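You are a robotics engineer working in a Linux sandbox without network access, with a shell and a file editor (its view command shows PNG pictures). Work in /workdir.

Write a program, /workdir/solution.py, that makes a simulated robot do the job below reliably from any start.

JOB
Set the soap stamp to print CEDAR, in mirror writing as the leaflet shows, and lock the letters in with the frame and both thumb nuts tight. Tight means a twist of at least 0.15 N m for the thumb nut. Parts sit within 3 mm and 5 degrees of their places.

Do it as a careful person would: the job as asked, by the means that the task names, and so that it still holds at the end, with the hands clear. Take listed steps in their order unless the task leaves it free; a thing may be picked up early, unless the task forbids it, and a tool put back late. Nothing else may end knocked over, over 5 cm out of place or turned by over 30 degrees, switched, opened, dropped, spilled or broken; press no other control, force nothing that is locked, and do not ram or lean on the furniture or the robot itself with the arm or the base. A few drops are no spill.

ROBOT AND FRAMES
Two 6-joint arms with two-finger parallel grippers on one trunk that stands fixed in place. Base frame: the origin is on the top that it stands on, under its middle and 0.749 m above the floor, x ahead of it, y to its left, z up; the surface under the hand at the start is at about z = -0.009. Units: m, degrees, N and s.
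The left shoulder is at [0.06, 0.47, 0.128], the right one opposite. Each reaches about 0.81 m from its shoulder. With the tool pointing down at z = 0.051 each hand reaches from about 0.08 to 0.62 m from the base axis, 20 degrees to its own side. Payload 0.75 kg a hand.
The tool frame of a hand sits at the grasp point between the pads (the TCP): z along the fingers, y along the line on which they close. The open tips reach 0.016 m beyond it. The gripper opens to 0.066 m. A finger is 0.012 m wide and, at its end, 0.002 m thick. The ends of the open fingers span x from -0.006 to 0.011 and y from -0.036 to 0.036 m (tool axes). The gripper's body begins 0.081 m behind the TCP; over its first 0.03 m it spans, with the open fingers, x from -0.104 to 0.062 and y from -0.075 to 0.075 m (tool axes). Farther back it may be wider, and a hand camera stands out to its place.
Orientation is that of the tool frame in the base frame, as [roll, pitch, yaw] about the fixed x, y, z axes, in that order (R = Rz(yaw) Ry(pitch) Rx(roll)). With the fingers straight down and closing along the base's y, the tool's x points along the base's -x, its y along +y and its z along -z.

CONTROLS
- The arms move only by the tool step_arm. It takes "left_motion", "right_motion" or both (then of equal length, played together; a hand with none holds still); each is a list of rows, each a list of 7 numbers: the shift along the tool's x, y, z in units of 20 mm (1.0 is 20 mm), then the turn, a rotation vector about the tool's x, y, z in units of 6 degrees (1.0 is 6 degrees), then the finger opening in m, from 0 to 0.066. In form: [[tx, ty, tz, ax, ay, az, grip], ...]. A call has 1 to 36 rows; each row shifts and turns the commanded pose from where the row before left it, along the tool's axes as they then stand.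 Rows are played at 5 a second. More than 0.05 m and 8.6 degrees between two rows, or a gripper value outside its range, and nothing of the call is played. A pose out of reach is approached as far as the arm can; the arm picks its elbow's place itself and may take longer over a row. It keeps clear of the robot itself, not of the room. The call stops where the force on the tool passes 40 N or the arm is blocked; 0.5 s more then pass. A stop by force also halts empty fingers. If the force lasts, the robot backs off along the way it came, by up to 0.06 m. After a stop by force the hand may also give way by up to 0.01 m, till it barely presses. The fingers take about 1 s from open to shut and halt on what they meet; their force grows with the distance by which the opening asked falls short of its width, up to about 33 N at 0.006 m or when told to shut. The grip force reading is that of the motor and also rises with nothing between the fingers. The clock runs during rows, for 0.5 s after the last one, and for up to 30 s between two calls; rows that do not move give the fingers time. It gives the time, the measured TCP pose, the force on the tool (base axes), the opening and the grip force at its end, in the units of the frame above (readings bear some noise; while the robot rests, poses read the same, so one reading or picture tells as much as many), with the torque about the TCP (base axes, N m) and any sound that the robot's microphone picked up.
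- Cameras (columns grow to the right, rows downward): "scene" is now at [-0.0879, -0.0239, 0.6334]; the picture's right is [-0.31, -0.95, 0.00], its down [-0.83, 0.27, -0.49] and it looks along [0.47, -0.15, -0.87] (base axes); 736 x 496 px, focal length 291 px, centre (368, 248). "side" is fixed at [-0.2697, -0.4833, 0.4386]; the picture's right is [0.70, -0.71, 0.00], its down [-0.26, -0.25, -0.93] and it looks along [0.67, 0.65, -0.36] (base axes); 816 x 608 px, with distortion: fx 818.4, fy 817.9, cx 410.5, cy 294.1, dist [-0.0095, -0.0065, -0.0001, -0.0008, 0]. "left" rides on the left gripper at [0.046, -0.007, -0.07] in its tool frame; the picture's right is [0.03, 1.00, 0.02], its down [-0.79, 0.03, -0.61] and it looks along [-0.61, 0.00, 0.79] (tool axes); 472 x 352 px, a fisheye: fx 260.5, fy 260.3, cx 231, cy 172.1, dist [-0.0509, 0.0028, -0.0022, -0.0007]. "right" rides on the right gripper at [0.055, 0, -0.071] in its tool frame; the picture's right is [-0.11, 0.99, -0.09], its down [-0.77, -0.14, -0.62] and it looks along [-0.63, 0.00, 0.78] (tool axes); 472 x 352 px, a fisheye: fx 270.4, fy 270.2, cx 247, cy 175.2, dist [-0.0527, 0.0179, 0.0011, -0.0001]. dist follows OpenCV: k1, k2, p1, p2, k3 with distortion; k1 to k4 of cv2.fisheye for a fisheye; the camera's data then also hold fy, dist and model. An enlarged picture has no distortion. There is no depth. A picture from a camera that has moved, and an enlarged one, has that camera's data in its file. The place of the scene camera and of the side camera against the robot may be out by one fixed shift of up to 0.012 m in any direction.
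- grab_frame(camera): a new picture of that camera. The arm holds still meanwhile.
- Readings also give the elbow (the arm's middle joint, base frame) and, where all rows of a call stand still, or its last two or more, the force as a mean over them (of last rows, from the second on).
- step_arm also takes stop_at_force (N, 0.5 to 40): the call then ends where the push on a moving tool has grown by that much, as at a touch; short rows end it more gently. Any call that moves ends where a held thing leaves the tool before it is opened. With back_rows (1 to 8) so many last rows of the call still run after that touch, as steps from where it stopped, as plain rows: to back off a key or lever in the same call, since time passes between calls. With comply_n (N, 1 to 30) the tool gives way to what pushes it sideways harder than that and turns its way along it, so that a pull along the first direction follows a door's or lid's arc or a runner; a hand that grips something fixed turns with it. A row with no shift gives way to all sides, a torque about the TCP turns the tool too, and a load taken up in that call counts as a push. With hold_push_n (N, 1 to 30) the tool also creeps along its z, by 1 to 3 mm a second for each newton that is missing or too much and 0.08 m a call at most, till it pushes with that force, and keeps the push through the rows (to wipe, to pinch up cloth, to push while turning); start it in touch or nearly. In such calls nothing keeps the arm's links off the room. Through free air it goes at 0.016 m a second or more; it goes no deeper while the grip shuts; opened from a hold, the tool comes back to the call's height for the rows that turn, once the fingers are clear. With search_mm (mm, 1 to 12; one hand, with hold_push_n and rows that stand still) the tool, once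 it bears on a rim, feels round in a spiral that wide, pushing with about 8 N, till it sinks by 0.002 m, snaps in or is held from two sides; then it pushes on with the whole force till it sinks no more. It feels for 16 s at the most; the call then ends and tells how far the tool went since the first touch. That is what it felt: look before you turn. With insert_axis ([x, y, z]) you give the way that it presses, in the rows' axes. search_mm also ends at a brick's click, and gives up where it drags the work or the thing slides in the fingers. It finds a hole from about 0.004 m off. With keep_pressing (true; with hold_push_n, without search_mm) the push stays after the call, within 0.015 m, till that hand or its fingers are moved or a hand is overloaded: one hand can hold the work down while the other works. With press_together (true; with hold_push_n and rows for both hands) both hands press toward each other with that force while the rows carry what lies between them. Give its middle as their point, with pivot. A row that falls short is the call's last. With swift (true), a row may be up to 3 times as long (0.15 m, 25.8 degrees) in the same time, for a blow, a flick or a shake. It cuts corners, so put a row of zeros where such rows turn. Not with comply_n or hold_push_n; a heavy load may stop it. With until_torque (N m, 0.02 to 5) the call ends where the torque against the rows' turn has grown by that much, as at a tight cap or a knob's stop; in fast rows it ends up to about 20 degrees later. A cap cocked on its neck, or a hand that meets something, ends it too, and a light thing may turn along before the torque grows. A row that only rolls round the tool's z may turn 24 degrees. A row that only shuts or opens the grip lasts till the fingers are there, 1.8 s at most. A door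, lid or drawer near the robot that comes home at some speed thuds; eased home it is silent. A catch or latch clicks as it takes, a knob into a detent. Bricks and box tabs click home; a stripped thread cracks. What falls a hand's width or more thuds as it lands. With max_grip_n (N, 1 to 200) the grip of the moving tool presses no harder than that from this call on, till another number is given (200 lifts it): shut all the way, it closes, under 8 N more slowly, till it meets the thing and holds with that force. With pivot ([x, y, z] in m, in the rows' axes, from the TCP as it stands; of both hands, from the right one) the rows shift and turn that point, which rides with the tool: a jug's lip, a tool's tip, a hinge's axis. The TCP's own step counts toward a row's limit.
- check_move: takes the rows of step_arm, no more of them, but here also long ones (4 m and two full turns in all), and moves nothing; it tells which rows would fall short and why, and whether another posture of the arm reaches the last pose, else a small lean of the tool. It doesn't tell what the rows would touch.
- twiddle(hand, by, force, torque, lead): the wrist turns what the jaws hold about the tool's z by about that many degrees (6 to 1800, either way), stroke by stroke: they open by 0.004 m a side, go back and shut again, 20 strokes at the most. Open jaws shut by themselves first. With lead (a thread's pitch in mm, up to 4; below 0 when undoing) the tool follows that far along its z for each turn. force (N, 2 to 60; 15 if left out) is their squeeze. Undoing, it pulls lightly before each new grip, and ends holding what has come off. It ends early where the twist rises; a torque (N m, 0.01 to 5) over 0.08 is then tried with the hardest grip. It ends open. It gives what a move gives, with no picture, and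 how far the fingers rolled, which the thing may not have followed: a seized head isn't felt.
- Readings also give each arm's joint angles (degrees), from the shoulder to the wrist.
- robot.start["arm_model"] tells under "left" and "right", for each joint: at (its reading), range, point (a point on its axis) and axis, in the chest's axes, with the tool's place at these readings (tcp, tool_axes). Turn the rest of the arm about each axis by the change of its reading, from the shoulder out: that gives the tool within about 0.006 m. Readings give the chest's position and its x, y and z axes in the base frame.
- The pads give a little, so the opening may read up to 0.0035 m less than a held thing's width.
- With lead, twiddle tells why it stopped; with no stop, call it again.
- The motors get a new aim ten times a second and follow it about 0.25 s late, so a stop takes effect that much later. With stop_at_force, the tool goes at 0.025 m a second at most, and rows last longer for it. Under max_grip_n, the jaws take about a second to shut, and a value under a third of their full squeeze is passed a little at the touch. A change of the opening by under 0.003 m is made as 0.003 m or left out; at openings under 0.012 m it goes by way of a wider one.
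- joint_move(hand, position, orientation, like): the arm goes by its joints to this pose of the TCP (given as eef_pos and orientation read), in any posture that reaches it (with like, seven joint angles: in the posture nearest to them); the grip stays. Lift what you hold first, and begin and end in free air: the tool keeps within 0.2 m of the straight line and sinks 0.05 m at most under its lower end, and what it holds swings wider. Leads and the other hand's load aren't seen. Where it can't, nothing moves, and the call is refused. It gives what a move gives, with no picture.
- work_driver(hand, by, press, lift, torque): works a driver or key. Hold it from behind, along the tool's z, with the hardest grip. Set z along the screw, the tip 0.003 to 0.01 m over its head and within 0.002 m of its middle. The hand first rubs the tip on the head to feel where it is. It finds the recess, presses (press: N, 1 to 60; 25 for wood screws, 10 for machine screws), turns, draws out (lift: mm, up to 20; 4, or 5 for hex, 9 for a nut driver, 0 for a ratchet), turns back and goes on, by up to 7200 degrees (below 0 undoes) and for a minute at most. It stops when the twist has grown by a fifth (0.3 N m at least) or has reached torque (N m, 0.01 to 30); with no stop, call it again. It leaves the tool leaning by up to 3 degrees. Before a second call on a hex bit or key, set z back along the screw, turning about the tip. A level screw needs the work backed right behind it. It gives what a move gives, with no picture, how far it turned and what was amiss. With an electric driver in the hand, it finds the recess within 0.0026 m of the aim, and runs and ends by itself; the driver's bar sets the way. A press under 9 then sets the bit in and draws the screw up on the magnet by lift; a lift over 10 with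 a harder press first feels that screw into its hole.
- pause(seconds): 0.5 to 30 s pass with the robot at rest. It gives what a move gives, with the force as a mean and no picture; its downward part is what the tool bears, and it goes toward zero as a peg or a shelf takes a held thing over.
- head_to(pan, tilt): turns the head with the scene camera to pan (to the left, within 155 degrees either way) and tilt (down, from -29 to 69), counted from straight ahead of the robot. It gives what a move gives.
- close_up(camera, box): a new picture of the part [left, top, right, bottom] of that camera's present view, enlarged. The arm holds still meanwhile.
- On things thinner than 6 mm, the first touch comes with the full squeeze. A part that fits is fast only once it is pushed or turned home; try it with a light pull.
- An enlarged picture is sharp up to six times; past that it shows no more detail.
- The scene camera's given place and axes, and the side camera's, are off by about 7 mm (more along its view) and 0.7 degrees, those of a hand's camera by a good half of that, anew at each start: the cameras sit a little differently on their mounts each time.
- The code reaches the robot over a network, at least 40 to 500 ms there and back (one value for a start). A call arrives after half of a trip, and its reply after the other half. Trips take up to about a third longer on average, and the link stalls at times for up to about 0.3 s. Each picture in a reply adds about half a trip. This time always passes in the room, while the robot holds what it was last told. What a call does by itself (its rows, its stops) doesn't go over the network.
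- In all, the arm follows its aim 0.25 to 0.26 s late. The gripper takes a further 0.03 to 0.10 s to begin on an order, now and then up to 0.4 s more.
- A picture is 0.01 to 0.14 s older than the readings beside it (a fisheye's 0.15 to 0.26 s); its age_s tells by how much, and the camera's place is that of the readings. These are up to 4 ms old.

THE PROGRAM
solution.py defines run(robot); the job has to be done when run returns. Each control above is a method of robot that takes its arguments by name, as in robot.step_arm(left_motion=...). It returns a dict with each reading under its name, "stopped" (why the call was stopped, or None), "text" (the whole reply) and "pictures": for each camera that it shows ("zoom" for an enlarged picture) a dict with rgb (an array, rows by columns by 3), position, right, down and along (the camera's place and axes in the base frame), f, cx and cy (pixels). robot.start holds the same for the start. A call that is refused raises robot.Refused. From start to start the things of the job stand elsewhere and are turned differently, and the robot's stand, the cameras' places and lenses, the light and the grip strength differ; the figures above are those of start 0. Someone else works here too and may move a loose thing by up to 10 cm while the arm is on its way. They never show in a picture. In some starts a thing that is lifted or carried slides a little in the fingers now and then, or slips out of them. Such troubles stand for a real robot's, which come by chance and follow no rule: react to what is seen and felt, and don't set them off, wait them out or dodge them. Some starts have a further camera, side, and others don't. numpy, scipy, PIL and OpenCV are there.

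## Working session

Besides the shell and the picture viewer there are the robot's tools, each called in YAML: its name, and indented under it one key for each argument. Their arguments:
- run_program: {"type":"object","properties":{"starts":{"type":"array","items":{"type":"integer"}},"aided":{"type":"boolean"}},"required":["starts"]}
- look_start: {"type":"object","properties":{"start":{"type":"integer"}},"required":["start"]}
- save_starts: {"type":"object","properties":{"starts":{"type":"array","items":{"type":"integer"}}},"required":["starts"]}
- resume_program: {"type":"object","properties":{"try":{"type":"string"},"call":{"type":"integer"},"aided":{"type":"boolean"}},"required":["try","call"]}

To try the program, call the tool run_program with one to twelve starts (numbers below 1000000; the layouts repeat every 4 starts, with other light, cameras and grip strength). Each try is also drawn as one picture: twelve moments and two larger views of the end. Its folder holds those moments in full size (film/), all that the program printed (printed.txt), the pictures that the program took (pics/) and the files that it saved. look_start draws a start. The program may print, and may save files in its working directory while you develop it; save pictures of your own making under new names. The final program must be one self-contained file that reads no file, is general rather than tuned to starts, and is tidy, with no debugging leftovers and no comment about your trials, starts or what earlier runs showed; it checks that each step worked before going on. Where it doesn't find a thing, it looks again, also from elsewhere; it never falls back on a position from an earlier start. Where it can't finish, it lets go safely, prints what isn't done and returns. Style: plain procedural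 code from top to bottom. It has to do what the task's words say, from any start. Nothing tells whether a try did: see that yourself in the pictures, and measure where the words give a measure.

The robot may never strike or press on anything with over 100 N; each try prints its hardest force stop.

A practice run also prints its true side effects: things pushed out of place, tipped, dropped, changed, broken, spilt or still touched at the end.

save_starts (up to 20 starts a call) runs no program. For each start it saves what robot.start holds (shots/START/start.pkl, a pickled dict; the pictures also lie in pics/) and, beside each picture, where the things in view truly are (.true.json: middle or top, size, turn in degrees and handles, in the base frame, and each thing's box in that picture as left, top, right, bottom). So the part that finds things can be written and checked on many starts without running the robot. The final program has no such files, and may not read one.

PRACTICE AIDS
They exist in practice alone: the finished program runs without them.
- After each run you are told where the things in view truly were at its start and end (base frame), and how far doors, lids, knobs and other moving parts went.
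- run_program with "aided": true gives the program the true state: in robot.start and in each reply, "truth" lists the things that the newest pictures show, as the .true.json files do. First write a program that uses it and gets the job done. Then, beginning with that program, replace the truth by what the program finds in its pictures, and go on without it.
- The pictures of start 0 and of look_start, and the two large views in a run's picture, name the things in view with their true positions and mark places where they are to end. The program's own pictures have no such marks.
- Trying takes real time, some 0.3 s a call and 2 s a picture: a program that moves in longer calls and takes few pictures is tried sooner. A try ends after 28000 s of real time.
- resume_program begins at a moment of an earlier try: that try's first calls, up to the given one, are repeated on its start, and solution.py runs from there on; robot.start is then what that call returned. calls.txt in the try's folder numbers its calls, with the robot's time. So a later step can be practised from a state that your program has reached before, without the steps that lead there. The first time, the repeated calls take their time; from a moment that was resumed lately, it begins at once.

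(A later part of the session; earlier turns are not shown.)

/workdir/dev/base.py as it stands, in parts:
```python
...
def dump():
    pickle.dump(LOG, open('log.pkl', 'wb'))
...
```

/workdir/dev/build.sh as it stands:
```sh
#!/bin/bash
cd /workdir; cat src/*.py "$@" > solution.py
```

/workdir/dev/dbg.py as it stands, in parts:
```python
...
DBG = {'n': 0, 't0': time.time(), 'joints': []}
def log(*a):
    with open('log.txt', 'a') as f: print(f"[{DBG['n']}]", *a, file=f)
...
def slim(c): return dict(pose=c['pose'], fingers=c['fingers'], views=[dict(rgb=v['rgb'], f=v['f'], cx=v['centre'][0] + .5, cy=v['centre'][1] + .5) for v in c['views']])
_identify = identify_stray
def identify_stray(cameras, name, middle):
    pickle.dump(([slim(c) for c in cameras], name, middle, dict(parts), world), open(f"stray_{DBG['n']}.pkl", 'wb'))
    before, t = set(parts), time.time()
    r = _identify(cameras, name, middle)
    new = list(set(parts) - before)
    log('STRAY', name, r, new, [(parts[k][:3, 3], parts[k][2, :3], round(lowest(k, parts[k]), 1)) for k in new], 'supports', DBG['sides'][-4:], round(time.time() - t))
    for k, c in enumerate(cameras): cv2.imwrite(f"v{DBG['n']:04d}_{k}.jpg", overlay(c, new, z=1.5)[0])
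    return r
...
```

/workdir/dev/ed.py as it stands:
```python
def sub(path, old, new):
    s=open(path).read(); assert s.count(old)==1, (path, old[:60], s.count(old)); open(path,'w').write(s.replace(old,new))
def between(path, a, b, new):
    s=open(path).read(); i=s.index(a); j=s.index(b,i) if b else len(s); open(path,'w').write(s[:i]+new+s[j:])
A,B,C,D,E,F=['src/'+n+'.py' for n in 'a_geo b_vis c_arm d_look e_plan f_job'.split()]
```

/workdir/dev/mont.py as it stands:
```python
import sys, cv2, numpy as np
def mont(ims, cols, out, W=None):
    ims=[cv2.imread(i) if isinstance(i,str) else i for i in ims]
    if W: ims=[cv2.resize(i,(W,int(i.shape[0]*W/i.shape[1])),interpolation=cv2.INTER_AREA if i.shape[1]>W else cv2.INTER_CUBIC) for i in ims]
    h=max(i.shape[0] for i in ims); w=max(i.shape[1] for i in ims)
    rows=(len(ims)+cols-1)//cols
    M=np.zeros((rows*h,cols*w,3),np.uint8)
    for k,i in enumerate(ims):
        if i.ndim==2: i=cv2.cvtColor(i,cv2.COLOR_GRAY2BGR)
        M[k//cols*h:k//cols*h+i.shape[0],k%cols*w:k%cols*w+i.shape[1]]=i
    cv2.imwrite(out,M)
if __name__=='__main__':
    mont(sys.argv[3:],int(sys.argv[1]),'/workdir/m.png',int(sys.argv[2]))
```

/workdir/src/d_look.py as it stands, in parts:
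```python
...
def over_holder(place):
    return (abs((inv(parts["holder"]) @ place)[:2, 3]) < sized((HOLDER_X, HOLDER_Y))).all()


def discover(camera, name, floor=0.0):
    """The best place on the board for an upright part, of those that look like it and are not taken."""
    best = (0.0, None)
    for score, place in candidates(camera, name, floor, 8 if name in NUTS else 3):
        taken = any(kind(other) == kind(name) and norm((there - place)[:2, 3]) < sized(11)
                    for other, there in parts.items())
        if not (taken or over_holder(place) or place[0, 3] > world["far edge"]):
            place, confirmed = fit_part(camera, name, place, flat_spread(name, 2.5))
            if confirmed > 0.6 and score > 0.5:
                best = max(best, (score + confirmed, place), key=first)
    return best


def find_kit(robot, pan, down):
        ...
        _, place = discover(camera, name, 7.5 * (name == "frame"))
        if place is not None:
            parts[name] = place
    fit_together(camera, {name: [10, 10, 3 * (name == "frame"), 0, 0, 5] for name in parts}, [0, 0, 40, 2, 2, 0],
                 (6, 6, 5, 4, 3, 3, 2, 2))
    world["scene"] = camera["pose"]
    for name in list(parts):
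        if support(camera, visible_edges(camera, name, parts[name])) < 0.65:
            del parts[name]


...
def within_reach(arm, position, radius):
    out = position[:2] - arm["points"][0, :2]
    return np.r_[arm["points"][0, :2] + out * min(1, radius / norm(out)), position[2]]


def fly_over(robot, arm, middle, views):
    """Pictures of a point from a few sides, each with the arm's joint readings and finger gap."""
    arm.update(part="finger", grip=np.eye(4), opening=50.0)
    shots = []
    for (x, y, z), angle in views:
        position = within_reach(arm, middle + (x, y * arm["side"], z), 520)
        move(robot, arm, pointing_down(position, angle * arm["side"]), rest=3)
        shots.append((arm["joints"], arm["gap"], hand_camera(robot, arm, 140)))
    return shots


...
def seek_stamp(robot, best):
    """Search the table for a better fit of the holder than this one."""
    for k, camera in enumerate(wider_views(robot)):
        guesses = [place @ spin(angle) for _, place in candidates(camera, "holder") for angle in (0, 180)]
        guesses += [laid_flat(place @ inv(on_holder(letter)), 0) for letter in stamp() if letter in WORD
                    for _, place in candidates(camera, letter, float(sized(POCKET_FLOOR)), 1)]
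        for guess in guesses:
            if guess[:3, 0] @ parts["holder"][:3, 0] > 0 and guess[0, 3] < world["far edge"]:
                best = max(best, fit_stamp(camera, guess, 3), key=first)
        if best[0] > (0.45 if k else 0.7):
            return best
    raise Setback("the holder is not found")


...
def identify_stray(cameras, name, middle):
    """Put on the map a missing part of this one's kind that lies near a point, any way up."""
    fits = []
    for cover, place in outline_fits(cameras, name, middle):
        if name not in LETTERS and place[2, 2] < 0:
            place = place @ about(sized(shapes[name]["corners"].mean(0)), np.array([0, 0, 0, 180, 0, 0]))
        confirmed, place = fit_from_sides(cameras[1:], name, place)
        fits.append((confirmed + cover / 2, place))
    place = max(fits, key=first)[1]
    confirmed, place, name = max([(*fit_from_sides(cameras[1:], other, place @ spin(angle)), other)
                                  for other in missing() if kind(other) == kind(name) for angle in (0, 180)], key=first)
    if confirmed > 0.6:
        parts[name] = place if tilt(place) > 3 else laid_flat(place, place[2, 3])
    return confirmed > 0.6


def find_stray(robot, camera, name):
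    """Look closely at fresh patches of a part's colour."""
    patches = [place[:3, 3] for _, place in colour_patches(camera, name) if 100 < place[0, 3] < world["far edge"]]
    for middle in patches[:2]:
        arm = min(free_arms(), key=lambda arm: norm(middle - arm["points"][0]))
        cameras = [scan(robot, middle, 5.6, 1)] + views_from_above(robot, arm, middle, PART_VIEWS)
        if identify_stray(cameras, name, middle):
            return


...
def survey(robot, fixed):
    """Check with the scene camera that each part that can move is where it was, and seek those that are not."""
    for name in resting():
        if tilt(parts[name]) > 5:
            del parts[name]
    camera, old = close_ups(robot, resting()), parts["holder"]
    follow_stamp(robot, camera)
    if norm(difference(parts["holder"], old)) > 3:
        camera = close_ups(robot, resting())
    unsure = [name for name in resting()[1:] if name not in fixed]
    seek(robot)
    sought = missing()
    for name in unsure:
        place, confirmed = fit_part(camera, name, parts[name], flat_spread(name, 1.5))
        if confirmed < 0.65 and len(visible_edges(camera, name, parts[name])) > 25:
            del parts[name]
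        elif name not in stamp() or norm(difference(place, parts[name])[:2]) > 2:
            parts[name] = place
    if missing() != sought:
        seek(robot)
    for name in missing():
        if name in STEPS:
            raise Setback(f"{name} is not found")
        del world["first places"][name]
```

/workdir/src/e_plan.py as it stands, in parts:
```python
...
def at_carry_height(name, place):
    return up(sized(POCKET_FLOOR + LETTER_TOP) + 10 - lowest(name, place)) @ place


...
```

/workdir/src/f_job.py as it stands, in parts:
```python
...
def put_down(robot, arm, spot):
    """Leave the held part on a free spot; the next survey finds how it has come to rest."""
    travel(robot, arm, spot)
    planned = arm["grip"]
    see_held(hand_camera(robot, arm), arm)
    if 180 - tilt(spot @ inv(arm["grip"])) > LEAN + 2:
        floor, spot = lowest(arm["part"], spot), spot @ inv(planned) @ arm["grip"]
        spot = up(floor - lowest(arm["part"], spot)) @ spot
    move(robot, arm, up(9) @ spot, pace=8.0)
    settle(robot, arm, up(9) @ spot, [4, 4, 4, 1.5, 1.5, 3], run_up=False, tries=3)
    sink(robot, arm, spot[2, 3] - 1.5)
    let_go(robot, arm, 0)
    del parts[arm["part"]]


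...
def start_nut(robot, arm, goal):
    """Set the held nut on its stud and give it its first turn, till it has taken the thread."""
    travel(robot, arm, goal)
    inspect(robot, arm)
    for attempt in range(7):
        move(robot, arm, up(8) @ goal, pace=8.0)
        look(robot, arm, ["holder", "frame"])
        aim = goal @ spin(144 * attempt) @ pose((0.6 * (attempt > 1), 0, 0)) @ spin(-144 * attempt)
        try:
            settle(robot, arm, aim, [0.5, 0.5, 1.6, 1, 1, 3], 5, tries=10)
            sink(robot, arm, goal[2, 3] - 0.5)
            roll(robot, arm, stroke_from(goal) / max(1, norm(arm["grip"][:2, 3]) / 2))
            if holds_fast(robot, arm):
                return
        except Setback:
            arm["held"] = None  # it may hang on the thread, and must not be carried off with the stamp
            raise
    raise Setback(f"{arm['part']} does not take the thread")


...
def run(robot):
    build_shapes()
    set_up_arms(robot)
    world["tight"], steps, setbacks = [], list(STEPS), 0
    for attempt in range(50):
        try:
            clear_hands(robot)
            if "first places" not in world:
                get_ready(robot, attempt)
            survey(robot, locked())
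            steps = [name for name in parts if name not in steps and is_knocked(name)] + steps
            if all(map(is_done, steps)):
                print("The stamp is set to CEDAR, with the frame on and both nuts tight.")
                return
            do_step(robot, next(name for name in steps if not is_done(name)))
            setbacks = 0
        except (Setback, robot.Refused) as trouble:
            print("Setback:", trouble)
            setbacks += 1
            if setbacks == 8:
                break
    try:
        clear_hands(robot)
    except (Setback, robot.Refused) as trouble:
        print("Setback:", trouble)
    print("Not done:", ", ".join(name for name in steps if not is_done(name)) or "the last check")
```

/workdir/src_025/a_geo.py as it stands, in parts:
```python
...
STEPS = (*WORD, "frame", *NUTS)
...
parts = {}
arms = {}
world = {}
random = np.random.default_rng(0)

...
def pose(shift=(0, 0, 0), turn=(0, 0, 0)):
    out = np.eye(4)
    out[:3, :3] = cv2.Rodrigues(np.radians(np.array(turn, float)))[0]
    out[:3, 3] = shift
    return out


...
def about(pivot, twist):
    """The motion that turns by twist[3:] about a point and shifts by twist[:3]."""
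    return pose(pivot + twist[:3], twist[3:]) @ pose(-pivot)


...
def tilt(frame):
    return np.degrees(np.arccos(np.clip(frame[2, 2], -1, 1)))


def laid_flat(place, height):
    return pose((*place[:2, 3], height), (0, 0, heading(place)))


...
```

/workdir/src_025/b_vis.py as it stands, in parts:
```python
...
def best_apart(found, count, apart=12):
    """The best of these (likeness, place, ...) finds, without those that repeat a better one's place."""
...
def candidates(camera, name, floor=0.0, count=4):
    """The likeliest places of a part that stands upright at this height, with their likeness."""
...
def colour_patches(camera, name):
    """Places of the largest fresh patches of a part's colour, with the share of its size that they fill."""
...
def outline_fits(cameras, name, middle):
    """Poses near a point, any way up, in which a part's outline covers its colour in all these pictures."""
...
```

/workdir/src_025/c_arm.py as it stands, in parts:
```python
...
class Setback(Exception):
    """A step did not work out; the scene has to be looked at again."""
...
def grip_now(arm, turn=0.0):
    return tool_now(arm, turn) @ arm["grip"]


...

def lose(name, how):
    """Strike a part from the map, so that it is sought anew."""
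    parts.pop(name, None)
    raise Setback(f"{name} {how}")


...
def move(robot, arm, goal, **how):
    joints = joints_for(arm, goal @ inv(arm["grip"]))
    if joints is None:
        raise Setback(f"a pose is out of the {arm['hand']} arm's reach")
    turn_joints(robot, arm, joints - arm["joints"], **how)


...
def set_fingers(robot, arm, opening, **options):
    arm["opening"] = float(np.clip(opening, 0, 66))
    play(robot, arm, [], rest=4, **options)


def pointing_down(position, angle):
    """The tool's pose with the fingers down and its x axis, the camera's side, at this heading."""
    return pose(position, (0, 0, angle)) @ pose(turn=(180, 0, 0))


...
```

```bash
cd /workdir && grep -E "PLAN A|UPRIGHT A" runs/026_start55/log.txt | head -8 | cut -c1-200; tail -3 runs/026_start55/log.txt | cut -c1-200; tail -3 runs/026_start56/log.txt | cut -c1-200; cd runs/026_start57; ls v04*; python3 ../../dev/mont.py 3 600 v0401.jpg v0464_*.jpg v0472_0.jpg
```

```text
[306] PLAN A right goals 1 w 22.8 from [ 271.01 -170.59    0.  ] tilt 0 head -142 lean 0 to [ 263.58 -148.62    0.  ] tilt 0 head -30 lean 0
[335] UPRIGHT A [ 263.93 -147.92    0.      0.      0.    -29.49]
[335] PLAN A right goals 1 w 22.8 from [ 263.93 -147.92    0.  ] tilt 0 head -29 lean 0 to [ 263.58 -148.62    0.  ] tilt 0 head -30 lean 0
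[365] UPRIGHT A [ 262.77 -150.      0.      0.      0.    -29.83]
[365] PLAN A right goals 1 w 22.8 from [ 262.77 -150.      0.  ] tilt 0 head -30 lean 0 to [ 263.58 -148.62    0.  ] tilt 0 head -30 lean 0
[394] UPRIGHT A [ 262.85 -149.39    0.      0.      0.    -29.6 ]
[394] PLAN A right goals 1 w 22.8 from [ 262.85 -149.39    0.  ] tilt 0 head -30 lean 0 to [ 263.58 -148.62    0.  ] tilt 0 head -30 lean 0
[423] UPRIGHT A [ 264.97 -147.86    0.      0.      0.    -30.25]
[867] settle 0 calls 0.41 [-1.21 -0.04  0.58  0.11  0.09  0.18]
[868] settle 1 calls 0.44 [ 0.32 -0.39 -0.62 -0.21  0.26 -0.23]
[869] fingers 0 gap 22.7 22.3
[775] look holder 0.88 trim [-1.77 -2.1   1.88 -0.21 -0.3   0.47]
[775] NUT gap 0.49 0.77 [64.6   0.02 30.38] hand [ 1.13 -0.78 -1.83 -0.55 -0.67 -0.44]
[776] settle 1 calls 0.64 [ 0.38  0.11 -0.96 -0.44 -0.53 -0.44]
v0401.jpg
v0403.jpg
v0411.jpg
v0464_0.jpg
v0464_1.jpg
v0464_2.jpg
v0464_3.jpg
v0472_0.jpg
v0472_1.jpg
v0472_2.jpg
v0472_3.jpg
```

View /workdir/m.png

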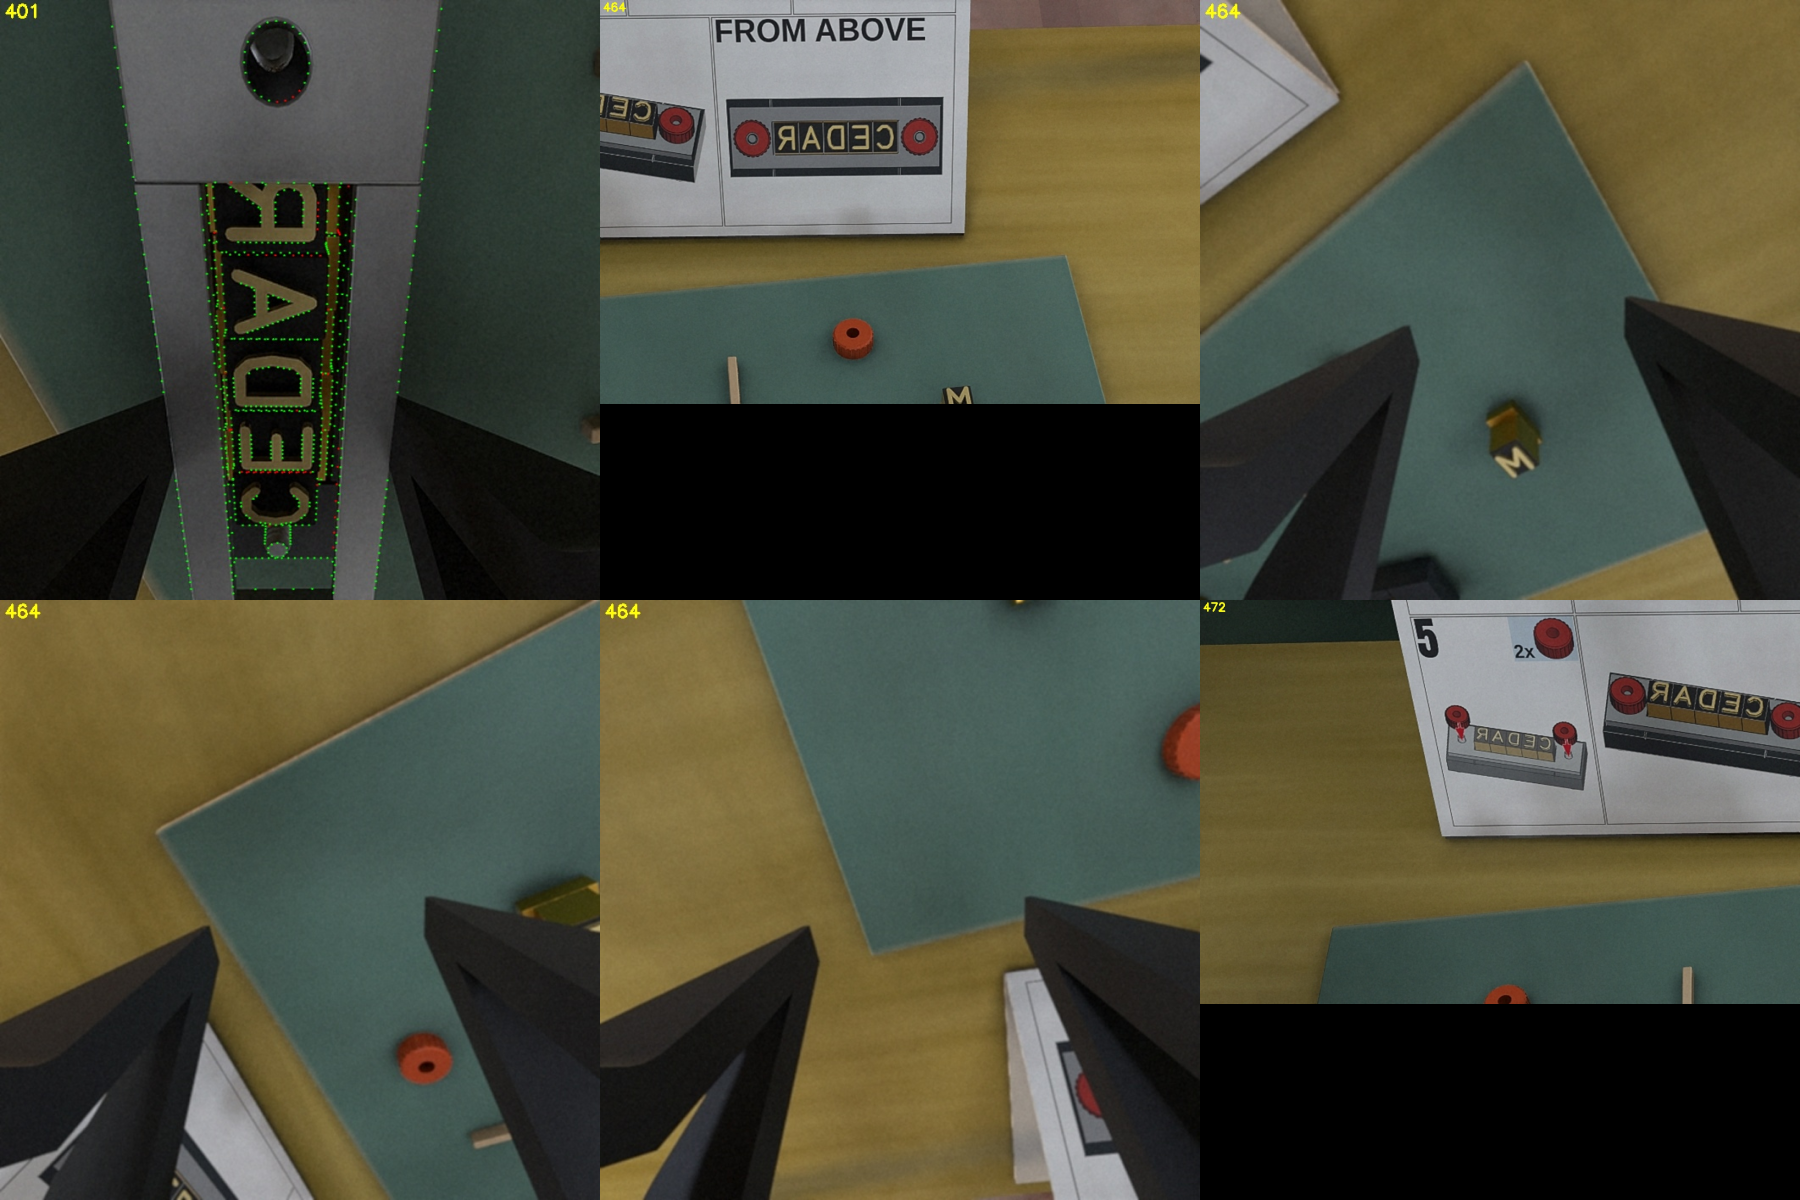

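```bash
cd /workdir; ls; ls runs | tail -8; grep -n "inspect\b" src/d_look.py | head; free -m
```

```text
dev
m.png
m2.png
pics
runs
shots
solution.py
src
src_021
src_023
src_024
src_025
start0
t1.py
025_start50
025_start51
025_start52
025_start53
026_start54
026_start55
026_start56
026_start57
227:def inspect(robot, arm):
               total        used        free      shared  buff/cache   available
Mem:            3984         382        3465          13         389        3601
Swap:              0           0           0
```

```bash
cd /workdir && for r in runs/02[1345]_*; do grep -H -E "PLAN|fingers 0|do_step setback.*(slipped|fingers)|UPRIGHT|STRAY" $r/log.txt | grep -B2 -A3 "do_step setback" | sed 's/runs\///; s/\/log.txt//; s/  */ /g' | grep -v "fingers 0.*XX" | cut -c1-150; done | grep -v "^--" | awk '/setback/{p=1} {print}' | grep -E "setback|UPRIGHT|STRAY|fingers 0" | head -90
```

```text
021_start13:[563] fingers 0 gap 19.9 24.6
021_start13:[568] do_step setback C is not seen in the fingers
023_start25:[120] fingers 0 gap 19.7 22.8
023_start25:[145] do_step setback D is not seen in the fingers
023_start25:[171] UPRIGHT D [ 220.93 28.67 0. -0. -0. -151.14]
023_start25:[179] fingers 0 gap 19.7 22.1
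023_start26:[168] fingers 0 gap 22.7 25.6
023_start26:[171] do_step setback A slipped out of the fingers
023_start26:[181] UPRIGHT A [ 204.05 226.8 0. -0. -0. -151.75]
023_start26:[188] fingers 0 gap 22.7 25.4
023_start27:[256] fingers 0 gap 22.6 22.8
023_start27:[286] do_step setback R is not seen in the fingers
023_start27:[310] UPRIGHT R [ 292.57 112.61 0. -0. -0. -151.5 ]
023_start27:[317] fingers 0 gap 22.6 22.8
023_start27:[364] do_step setback R is not seen in the fingers
023_start27:[389] UPRIGHT R None
023_start27:[397] STRAY R True ['R'] [(array([298.89, 102.08, 9.5 ]), array([1. , 0.08, 0.02]), np.float64(-1.0))] supports [0.74, 0.74, 0.57, 0.74] 5
024_start29:[73] fingers 0 gap 19.6 23.8
024_start29:[76] do_step setback E slipped out of the fingers
024_start29:[86] UPRIGHT E None
024_start29:[94] STRAY E True ['E'] [(array([260.5 , -44.53, 7.85]), array([-1. , -0. , 0.01]), np.float64(-0.3))] supports [0.85, 0.85, 0.89, 0.85] 6
024_start29:[245] fingers 0 gap 19.6 24.1
024_start29:[247] do_step setback R slipped out of the fingers
024_start29:[259] UPRIGHT R [273.5 -11.14 0. 0. 0. 74.36]
024_start29:[265] fingers 0 gap 19.6 23.6
024_start31:[241] fingers 0 gap 45.6 27.3
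024_start31:[243] do_step setback frame slipped out of the fingers
024_start31:[254] UPRIGHT frame [414.19 -0.21 7.45 -0. -0. -99.03]
024_start31:[263] fingers 0 gap 45.6 27.4
024_start31:[437] fingers 0 gap 26.3 15.4
024_start31:[454] do_step setback nut 2 does not sit right in the fingers
024_start31:[465] UPRIGHT nut 2 None
024_start31:[473] STRAY nut 2 True ['nut 2'] [(array([311.05, -62.82, 36.5 ]), array([-0.47, 0.02, 0.88]), np.float64(30.5))] supports [0.9, 0.9, 0.91
024_start32:[259] fingers 0 gap 45.9 21.8
024_start32:[261] do_step setback frame slipped out of the fingers
024_start32:[273] UPRIGHT frame [384.3 -0.62 7.38 0. 0. -89.69]
024_start32:[287] fingers 0 gap 45.9 21.6
024_start33:[141] fingers 0 gap 19.7 24.9
024_start33:[142] do_step setback A slipped out of the fingers
024_start33:[154] UPRIGHT A [247.27 231.64 0. 0. 0. 59.36]
024_start33:[163] fingers 0 gap 19.7 25.1
025_start42:[38] fingers 0 gap 22.8 24.1
025_start42:[42] do_step setback C slipped out of the fingers
025_start42:[52] UPRIGHT C [311.85 -32.23 0. 0. 0. -39.54]
025_start42:[58] fingers 0 gap 22.8 25.0
025_start42:[168] fingers 0 gap 22.8 22.8
025_start42:[171] do_step setback A slipped out of the fingers
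025_start42:[181] UPRIGHT A None
025_start42:[189] STRAY A True ['A'] [(array([206.71, 223.7 , 9.63]), array([1., 0., 0.]), np.float64(0.3))] supports [0.87, 0.8, 0.86, 0.87] 7
025_start43:[39] fingers 0 gap 22.7 23.8
025_start43:[56] do_step setback C does not sit right in the fingers
025_start43:[83] UPRIGHT C [ 297.17 103.2 0. -0. -0. -150.39]
025_start43:[91] fingers 0 gap 22.7 22.3
025_start43:[239] fingers 0 gap 22.7 22.4
025_start43:[243] do_step setback R slipped out of the fingers
025_start43:[253] UPRIGHT R None
025_start43:[261] STRAY R True ['R'] [(array([323.91, 101.02, 9.36]), array([-1. , -0.05, 0.01]), np.float64(-0.8))] supports [0.76, 0.76, 0.6, 0.76] 
025_start46:[40] fingers 0 gap 22.9 24.3
025_start46:[42] do_step setback C slipped out of the fingers
025_start46:[54] UPRIGHT C [309.39 -31.24 0. 0. 0. -33.79]
025_start46:[63] fingers 0 gap 22.9 24.1
025_start46:[144] fingers 0 gap 22.9 24.9
025_start46:[147] do_step setback D slipped out of the fingers
025_start46:[157] UPRIGHT D None
025_start46:[165] STRAY D True ['D'] [(array([213.53, -60.34, 8.95]), array([-1. , 0.01, -0. ]), np.float64(-0.5))] supports [0.29, 0.37, 0.86, 0.87] 
025_start46:[444] fingers 0 gap 45.9 24.3
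025_start46:[445] do_step setback frame slipped out of the fingers
025_start46:[458] UPRIGHT frame [329.36 109.11 6.72 -0. -0. -91.72]
025_start46:[467] fingers 0 gap 45.9 23.5
025_start47:[202] fingers 0 gap 22.7 22.1
025_start47:[204] do_step setback R slipped out of the fingers
025_start47:[217] UPRIGHT R [294.11 114.57 0. 0. 0. 157.92]
025_start47:[225] fingers 0 gap 22.7 22.7
025_start49:[47] fingers 0 gap 19.5 25.8
025_start49:[50] do_step setback C slipped out of the fingers
025_start49:[59] UPRIGHT C None
025_start49:[67] STRAY C True ['C'] [(array([324.47, 41.51, 6.52]), array([-0.99, -0. , 0.11]), np.float64(-1.6))] supports [0.75, 0.79, 0.71, 0.71] 7
```

```bash
cd /workdir && cat > dev/pic.py <<'EOF'
"""pic.py run call... -> paths of the pictures taken at those calls"""
import sys, glob, os
def pics(run):
    calls = [int(l.split()[0]) for l in open(run + '/calls.txt') if 'close_up' in l]
    ps = sorted(glob.glob(run + '/pics/*_zoom.png'), key=lambda p: int(os.path.basename(p).split('_')[0]))
    return dict(zip(calls[len(calls) - len(ps):], ps))
if __name__ == '__main__':
    p = pics('runs/' + sys.argv[1]); print(*[p[int(n)] for n in sys.argv[2:] if int(n) in p])
EOF
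python3 dev/mont.py 3 600 $(python3 dev/pic.py 026_start57 427 428 443 445 447 449)
```

```text
(no output)
```

View /workdir/m.png

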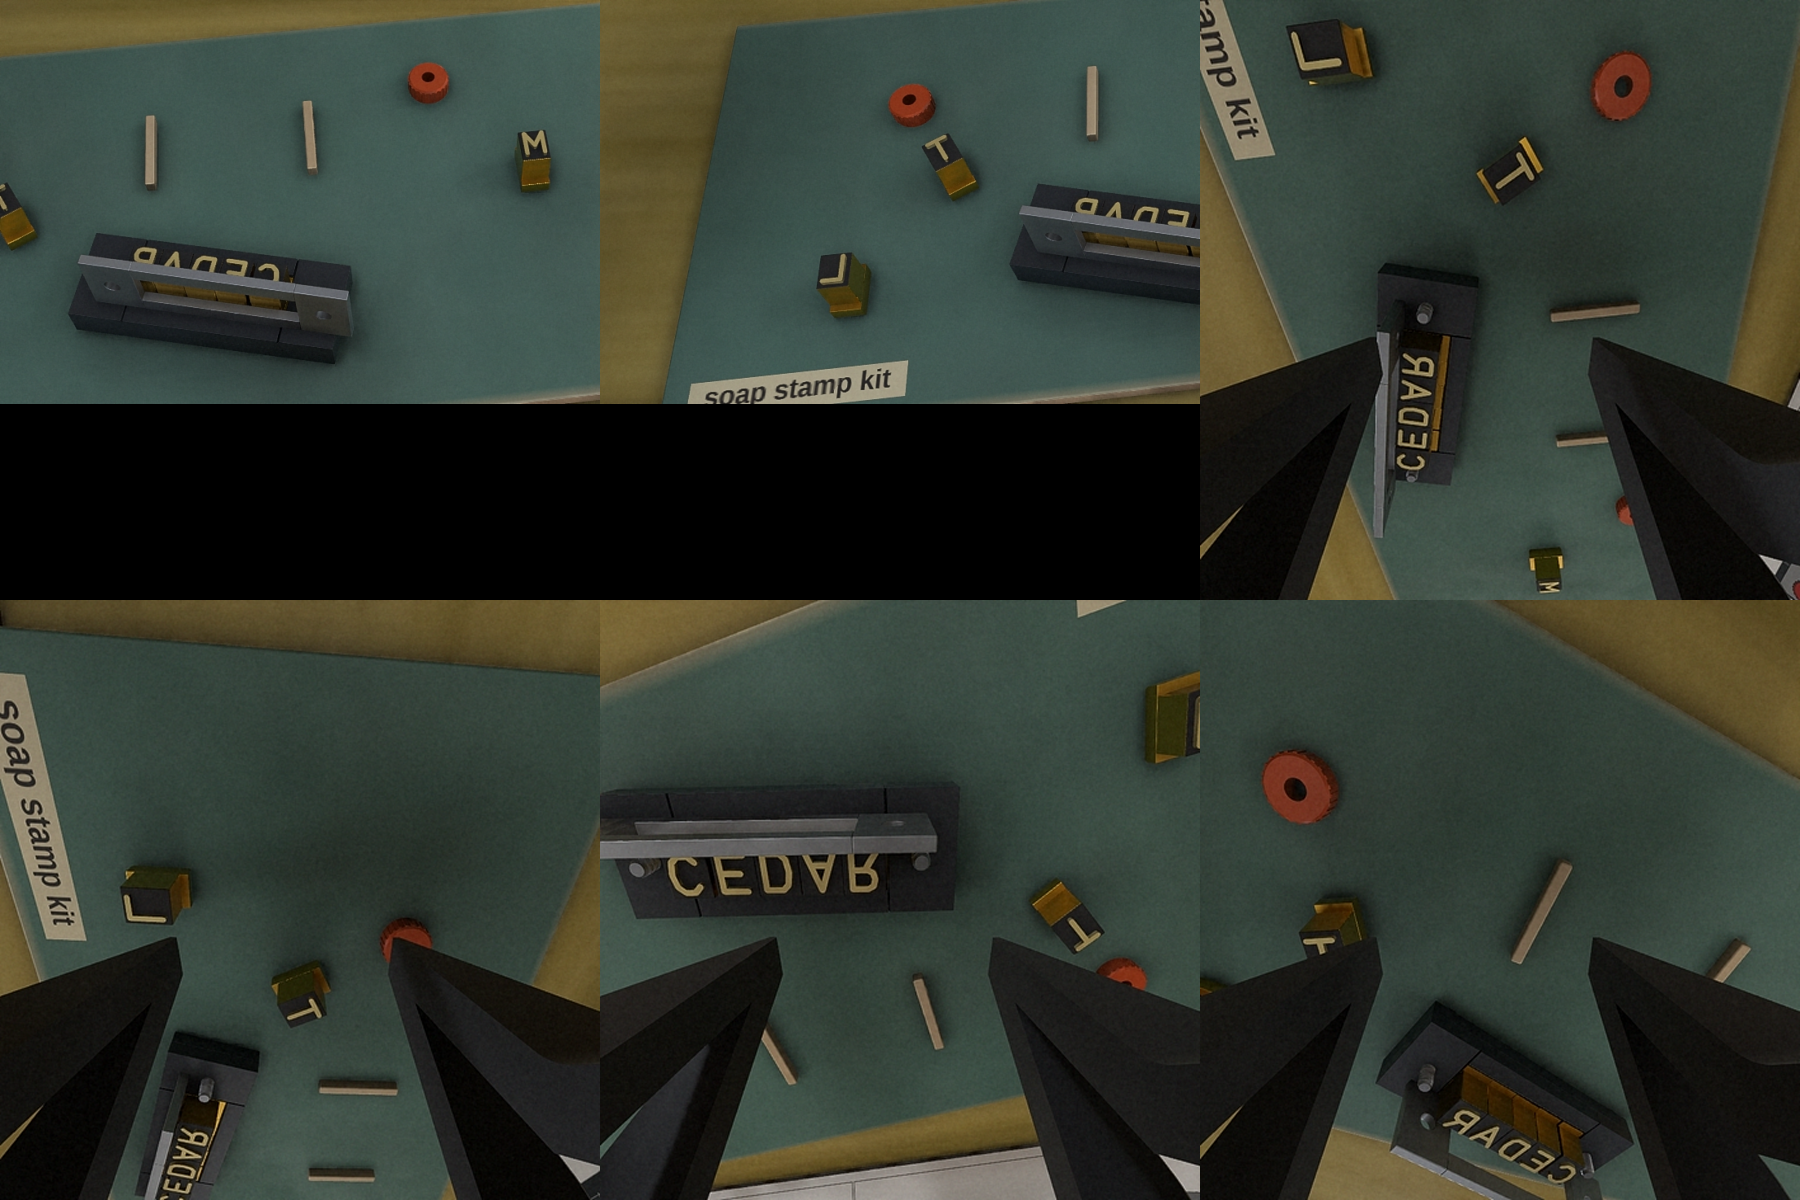

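```bash
cd /workdir
cat > /tmp/e.py <<'EOF'
exec(open('/workdir/dev/ed.py').read())
sub(C, '''def lose(name, how):
    """Strike a part from the map, so that it is sought anew."""
    parts.pop(name, None)
    raise Setback(f"{name} {how}")
''', '''def forget(name):
    """Strike a part from the map, so that it is sought anew."""
    world["last places"][name] = parts.pop(name)


def lose(name, how):
    forget(name)
    raise Setback(f"{name} {how}")
''')
sub(C, '''        arm["held"] = None
        lose(arm["part"], "slipped out of the fingers")''', '''        parts[arm["part"]], arm["held"] = grip_now(arm), None
        lose(arm["part"], "slipped out of the fingers")''')
sub(A, 'world = {}\n', 'world = {"last places": {}, "tight": []}\n')
sub(F, '''    world["tight"], steps, setbacks = [], list(STEPS), 0''', '''    steps, setbacks = list(STEPS), 0''')
sub(F, '''    del parts[arm["part"]]
''', '''    forget(arm["part"])
''')
sub(D, '''        if tilt(parts[name]) > 5:
            del parts[name]''', '''        if tilt(parts[name]) > 5:
            forget(name)''')
sub(D, '''> 25:
            del parts[name]''', '''> 25:
            forget(name)''')
sub(D, '''        position = within_reach(arm, middle + (x, y * arm["side"], z), 520)
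        move(robot, arm, pointing_down(position, angle * arm["side"]), rest=3)''',
'''        position = middle + (min(x, world["far edge"] - 80 - middle[0]), y * arm["side"], z)
        move(robot, arm, pointing_down(within_reach(arm, position, 520), angle * arm["side"]), rest=3)''')
sub(D, '''    """Look closely at fresh patches of a part's colour."""
    patches = [place[:3, 3] for _, place in colour_patches(camera, name) if 100 < place[0, 3] < world["far edge"]]
    for middle in patches[:2]:
''', '''    """Look closely at the spots where a part seems to lie; the frame has no telling colour."""
    if name == "frame":
        spots = [(2, laid_flat(world["last places"][name], 30))] + candidates(camera, name, 10.0)
    else:
        spots = colour_patches(camera, name)
    for _, spot in best_apart([each for each in spots if in_work_area(each[1])], 2, 20):
        middle = spot[:3, 3]
''')
sub(D, "identify_stray(cameras, name, middle):\n            return", "identify_stray(cameras, name, spot):\n            return")
sub(D, "def identify_stray(cameras, name, middle):", "def identify_stray(cameras, name, spot):")
sub(D, "in outline_fits(cameras, name, middle):", "in outline_fits(cameras, name, spot[:3, 3]):")
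sub(D, '''def discover(camera''', '''def in_work_area(place):
    return 100 < place[0, 3] < world["far edge"] and abs(place[1, 3]) < arms["left"]["points"][0, 1]


def discover(camera''')
sub(D, '''        if not (taken or over_holder(place) or place[0, 3] > world["far edge"]):''', '''        if in_work_area(place) and not taken and not over_holder(place):''')
sub(D, '''> 0 and guess[0, 3] < world["far edge"]:''', '''> 0 and in_work_area(guess):''')
EOF
python3 /tmp/e.py && cat > dev/drop.py <<'EOF'


DR = np.random.default_rng()
DROPS = {str(DR.choice(list('EDAR'))): 1, 'frame': 1}
_travel = travel
def travel(robot, arm, place):
    name = arm['held']
    if name and DROPS.get(name) and over_holder(place) and not over_holder(grip_now(arm)):
        DROPS[name] -= 1
        here = grip_now(arm); goal = at_carry_height(name, place); way = (goal - here)[:3, 3] * (1, 1, 0); way /= norm(way)
        short = DR.uniform(0, 55 if name == 'frame' else 35)
        goal = pose(-way * short) @ about(goal[:3, 3], np.r_[0, 0, 3, DR.normal(size=3) * (3 if name == 'frame' else 6)]) @ goal
        _travel(robot, arm, pose(-way * 25) @ goal)
        log('INJECT drop', name, round(short))
        arm['held'] = None; arm['opening'] = arm['gap'] + 12
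        move(robot, arm, pose(way * 10) @ goal, pace=14.0)
        arm['held'] = name
        set_fingers(robot, arm, 0)
    _travel(robot, arm, place)
EOF
cat > dev/stop_frame.py <<'EOF'


class Stop(BaseException): pass
_identify2 = identify_stray
def identify_stray(cameras, name, spot):
    if name == 'frame':
        pickle.dump(([slim(c) for c in cameras], name, spot, dict(parts), world), open(f"stray_{DBG['n']}.pkl", 'wb')); raise Stop
    return _identify2(cameras, name, spot)
_fu = find_upright
def find_upright(camera, name):
    if name != 'frame': _fu(camera, name)
_run2 = run
def run(robot):
    try: _run2(robot)
    except Stop: pass
EOF
dev/build.sh && python3 dev/lint.py | grep -v "unused local"; dev/build.sh dev/dbg.py dev/drop.py dev/stop_frame.py
```

```text
unused globals set()
1912 lines
```

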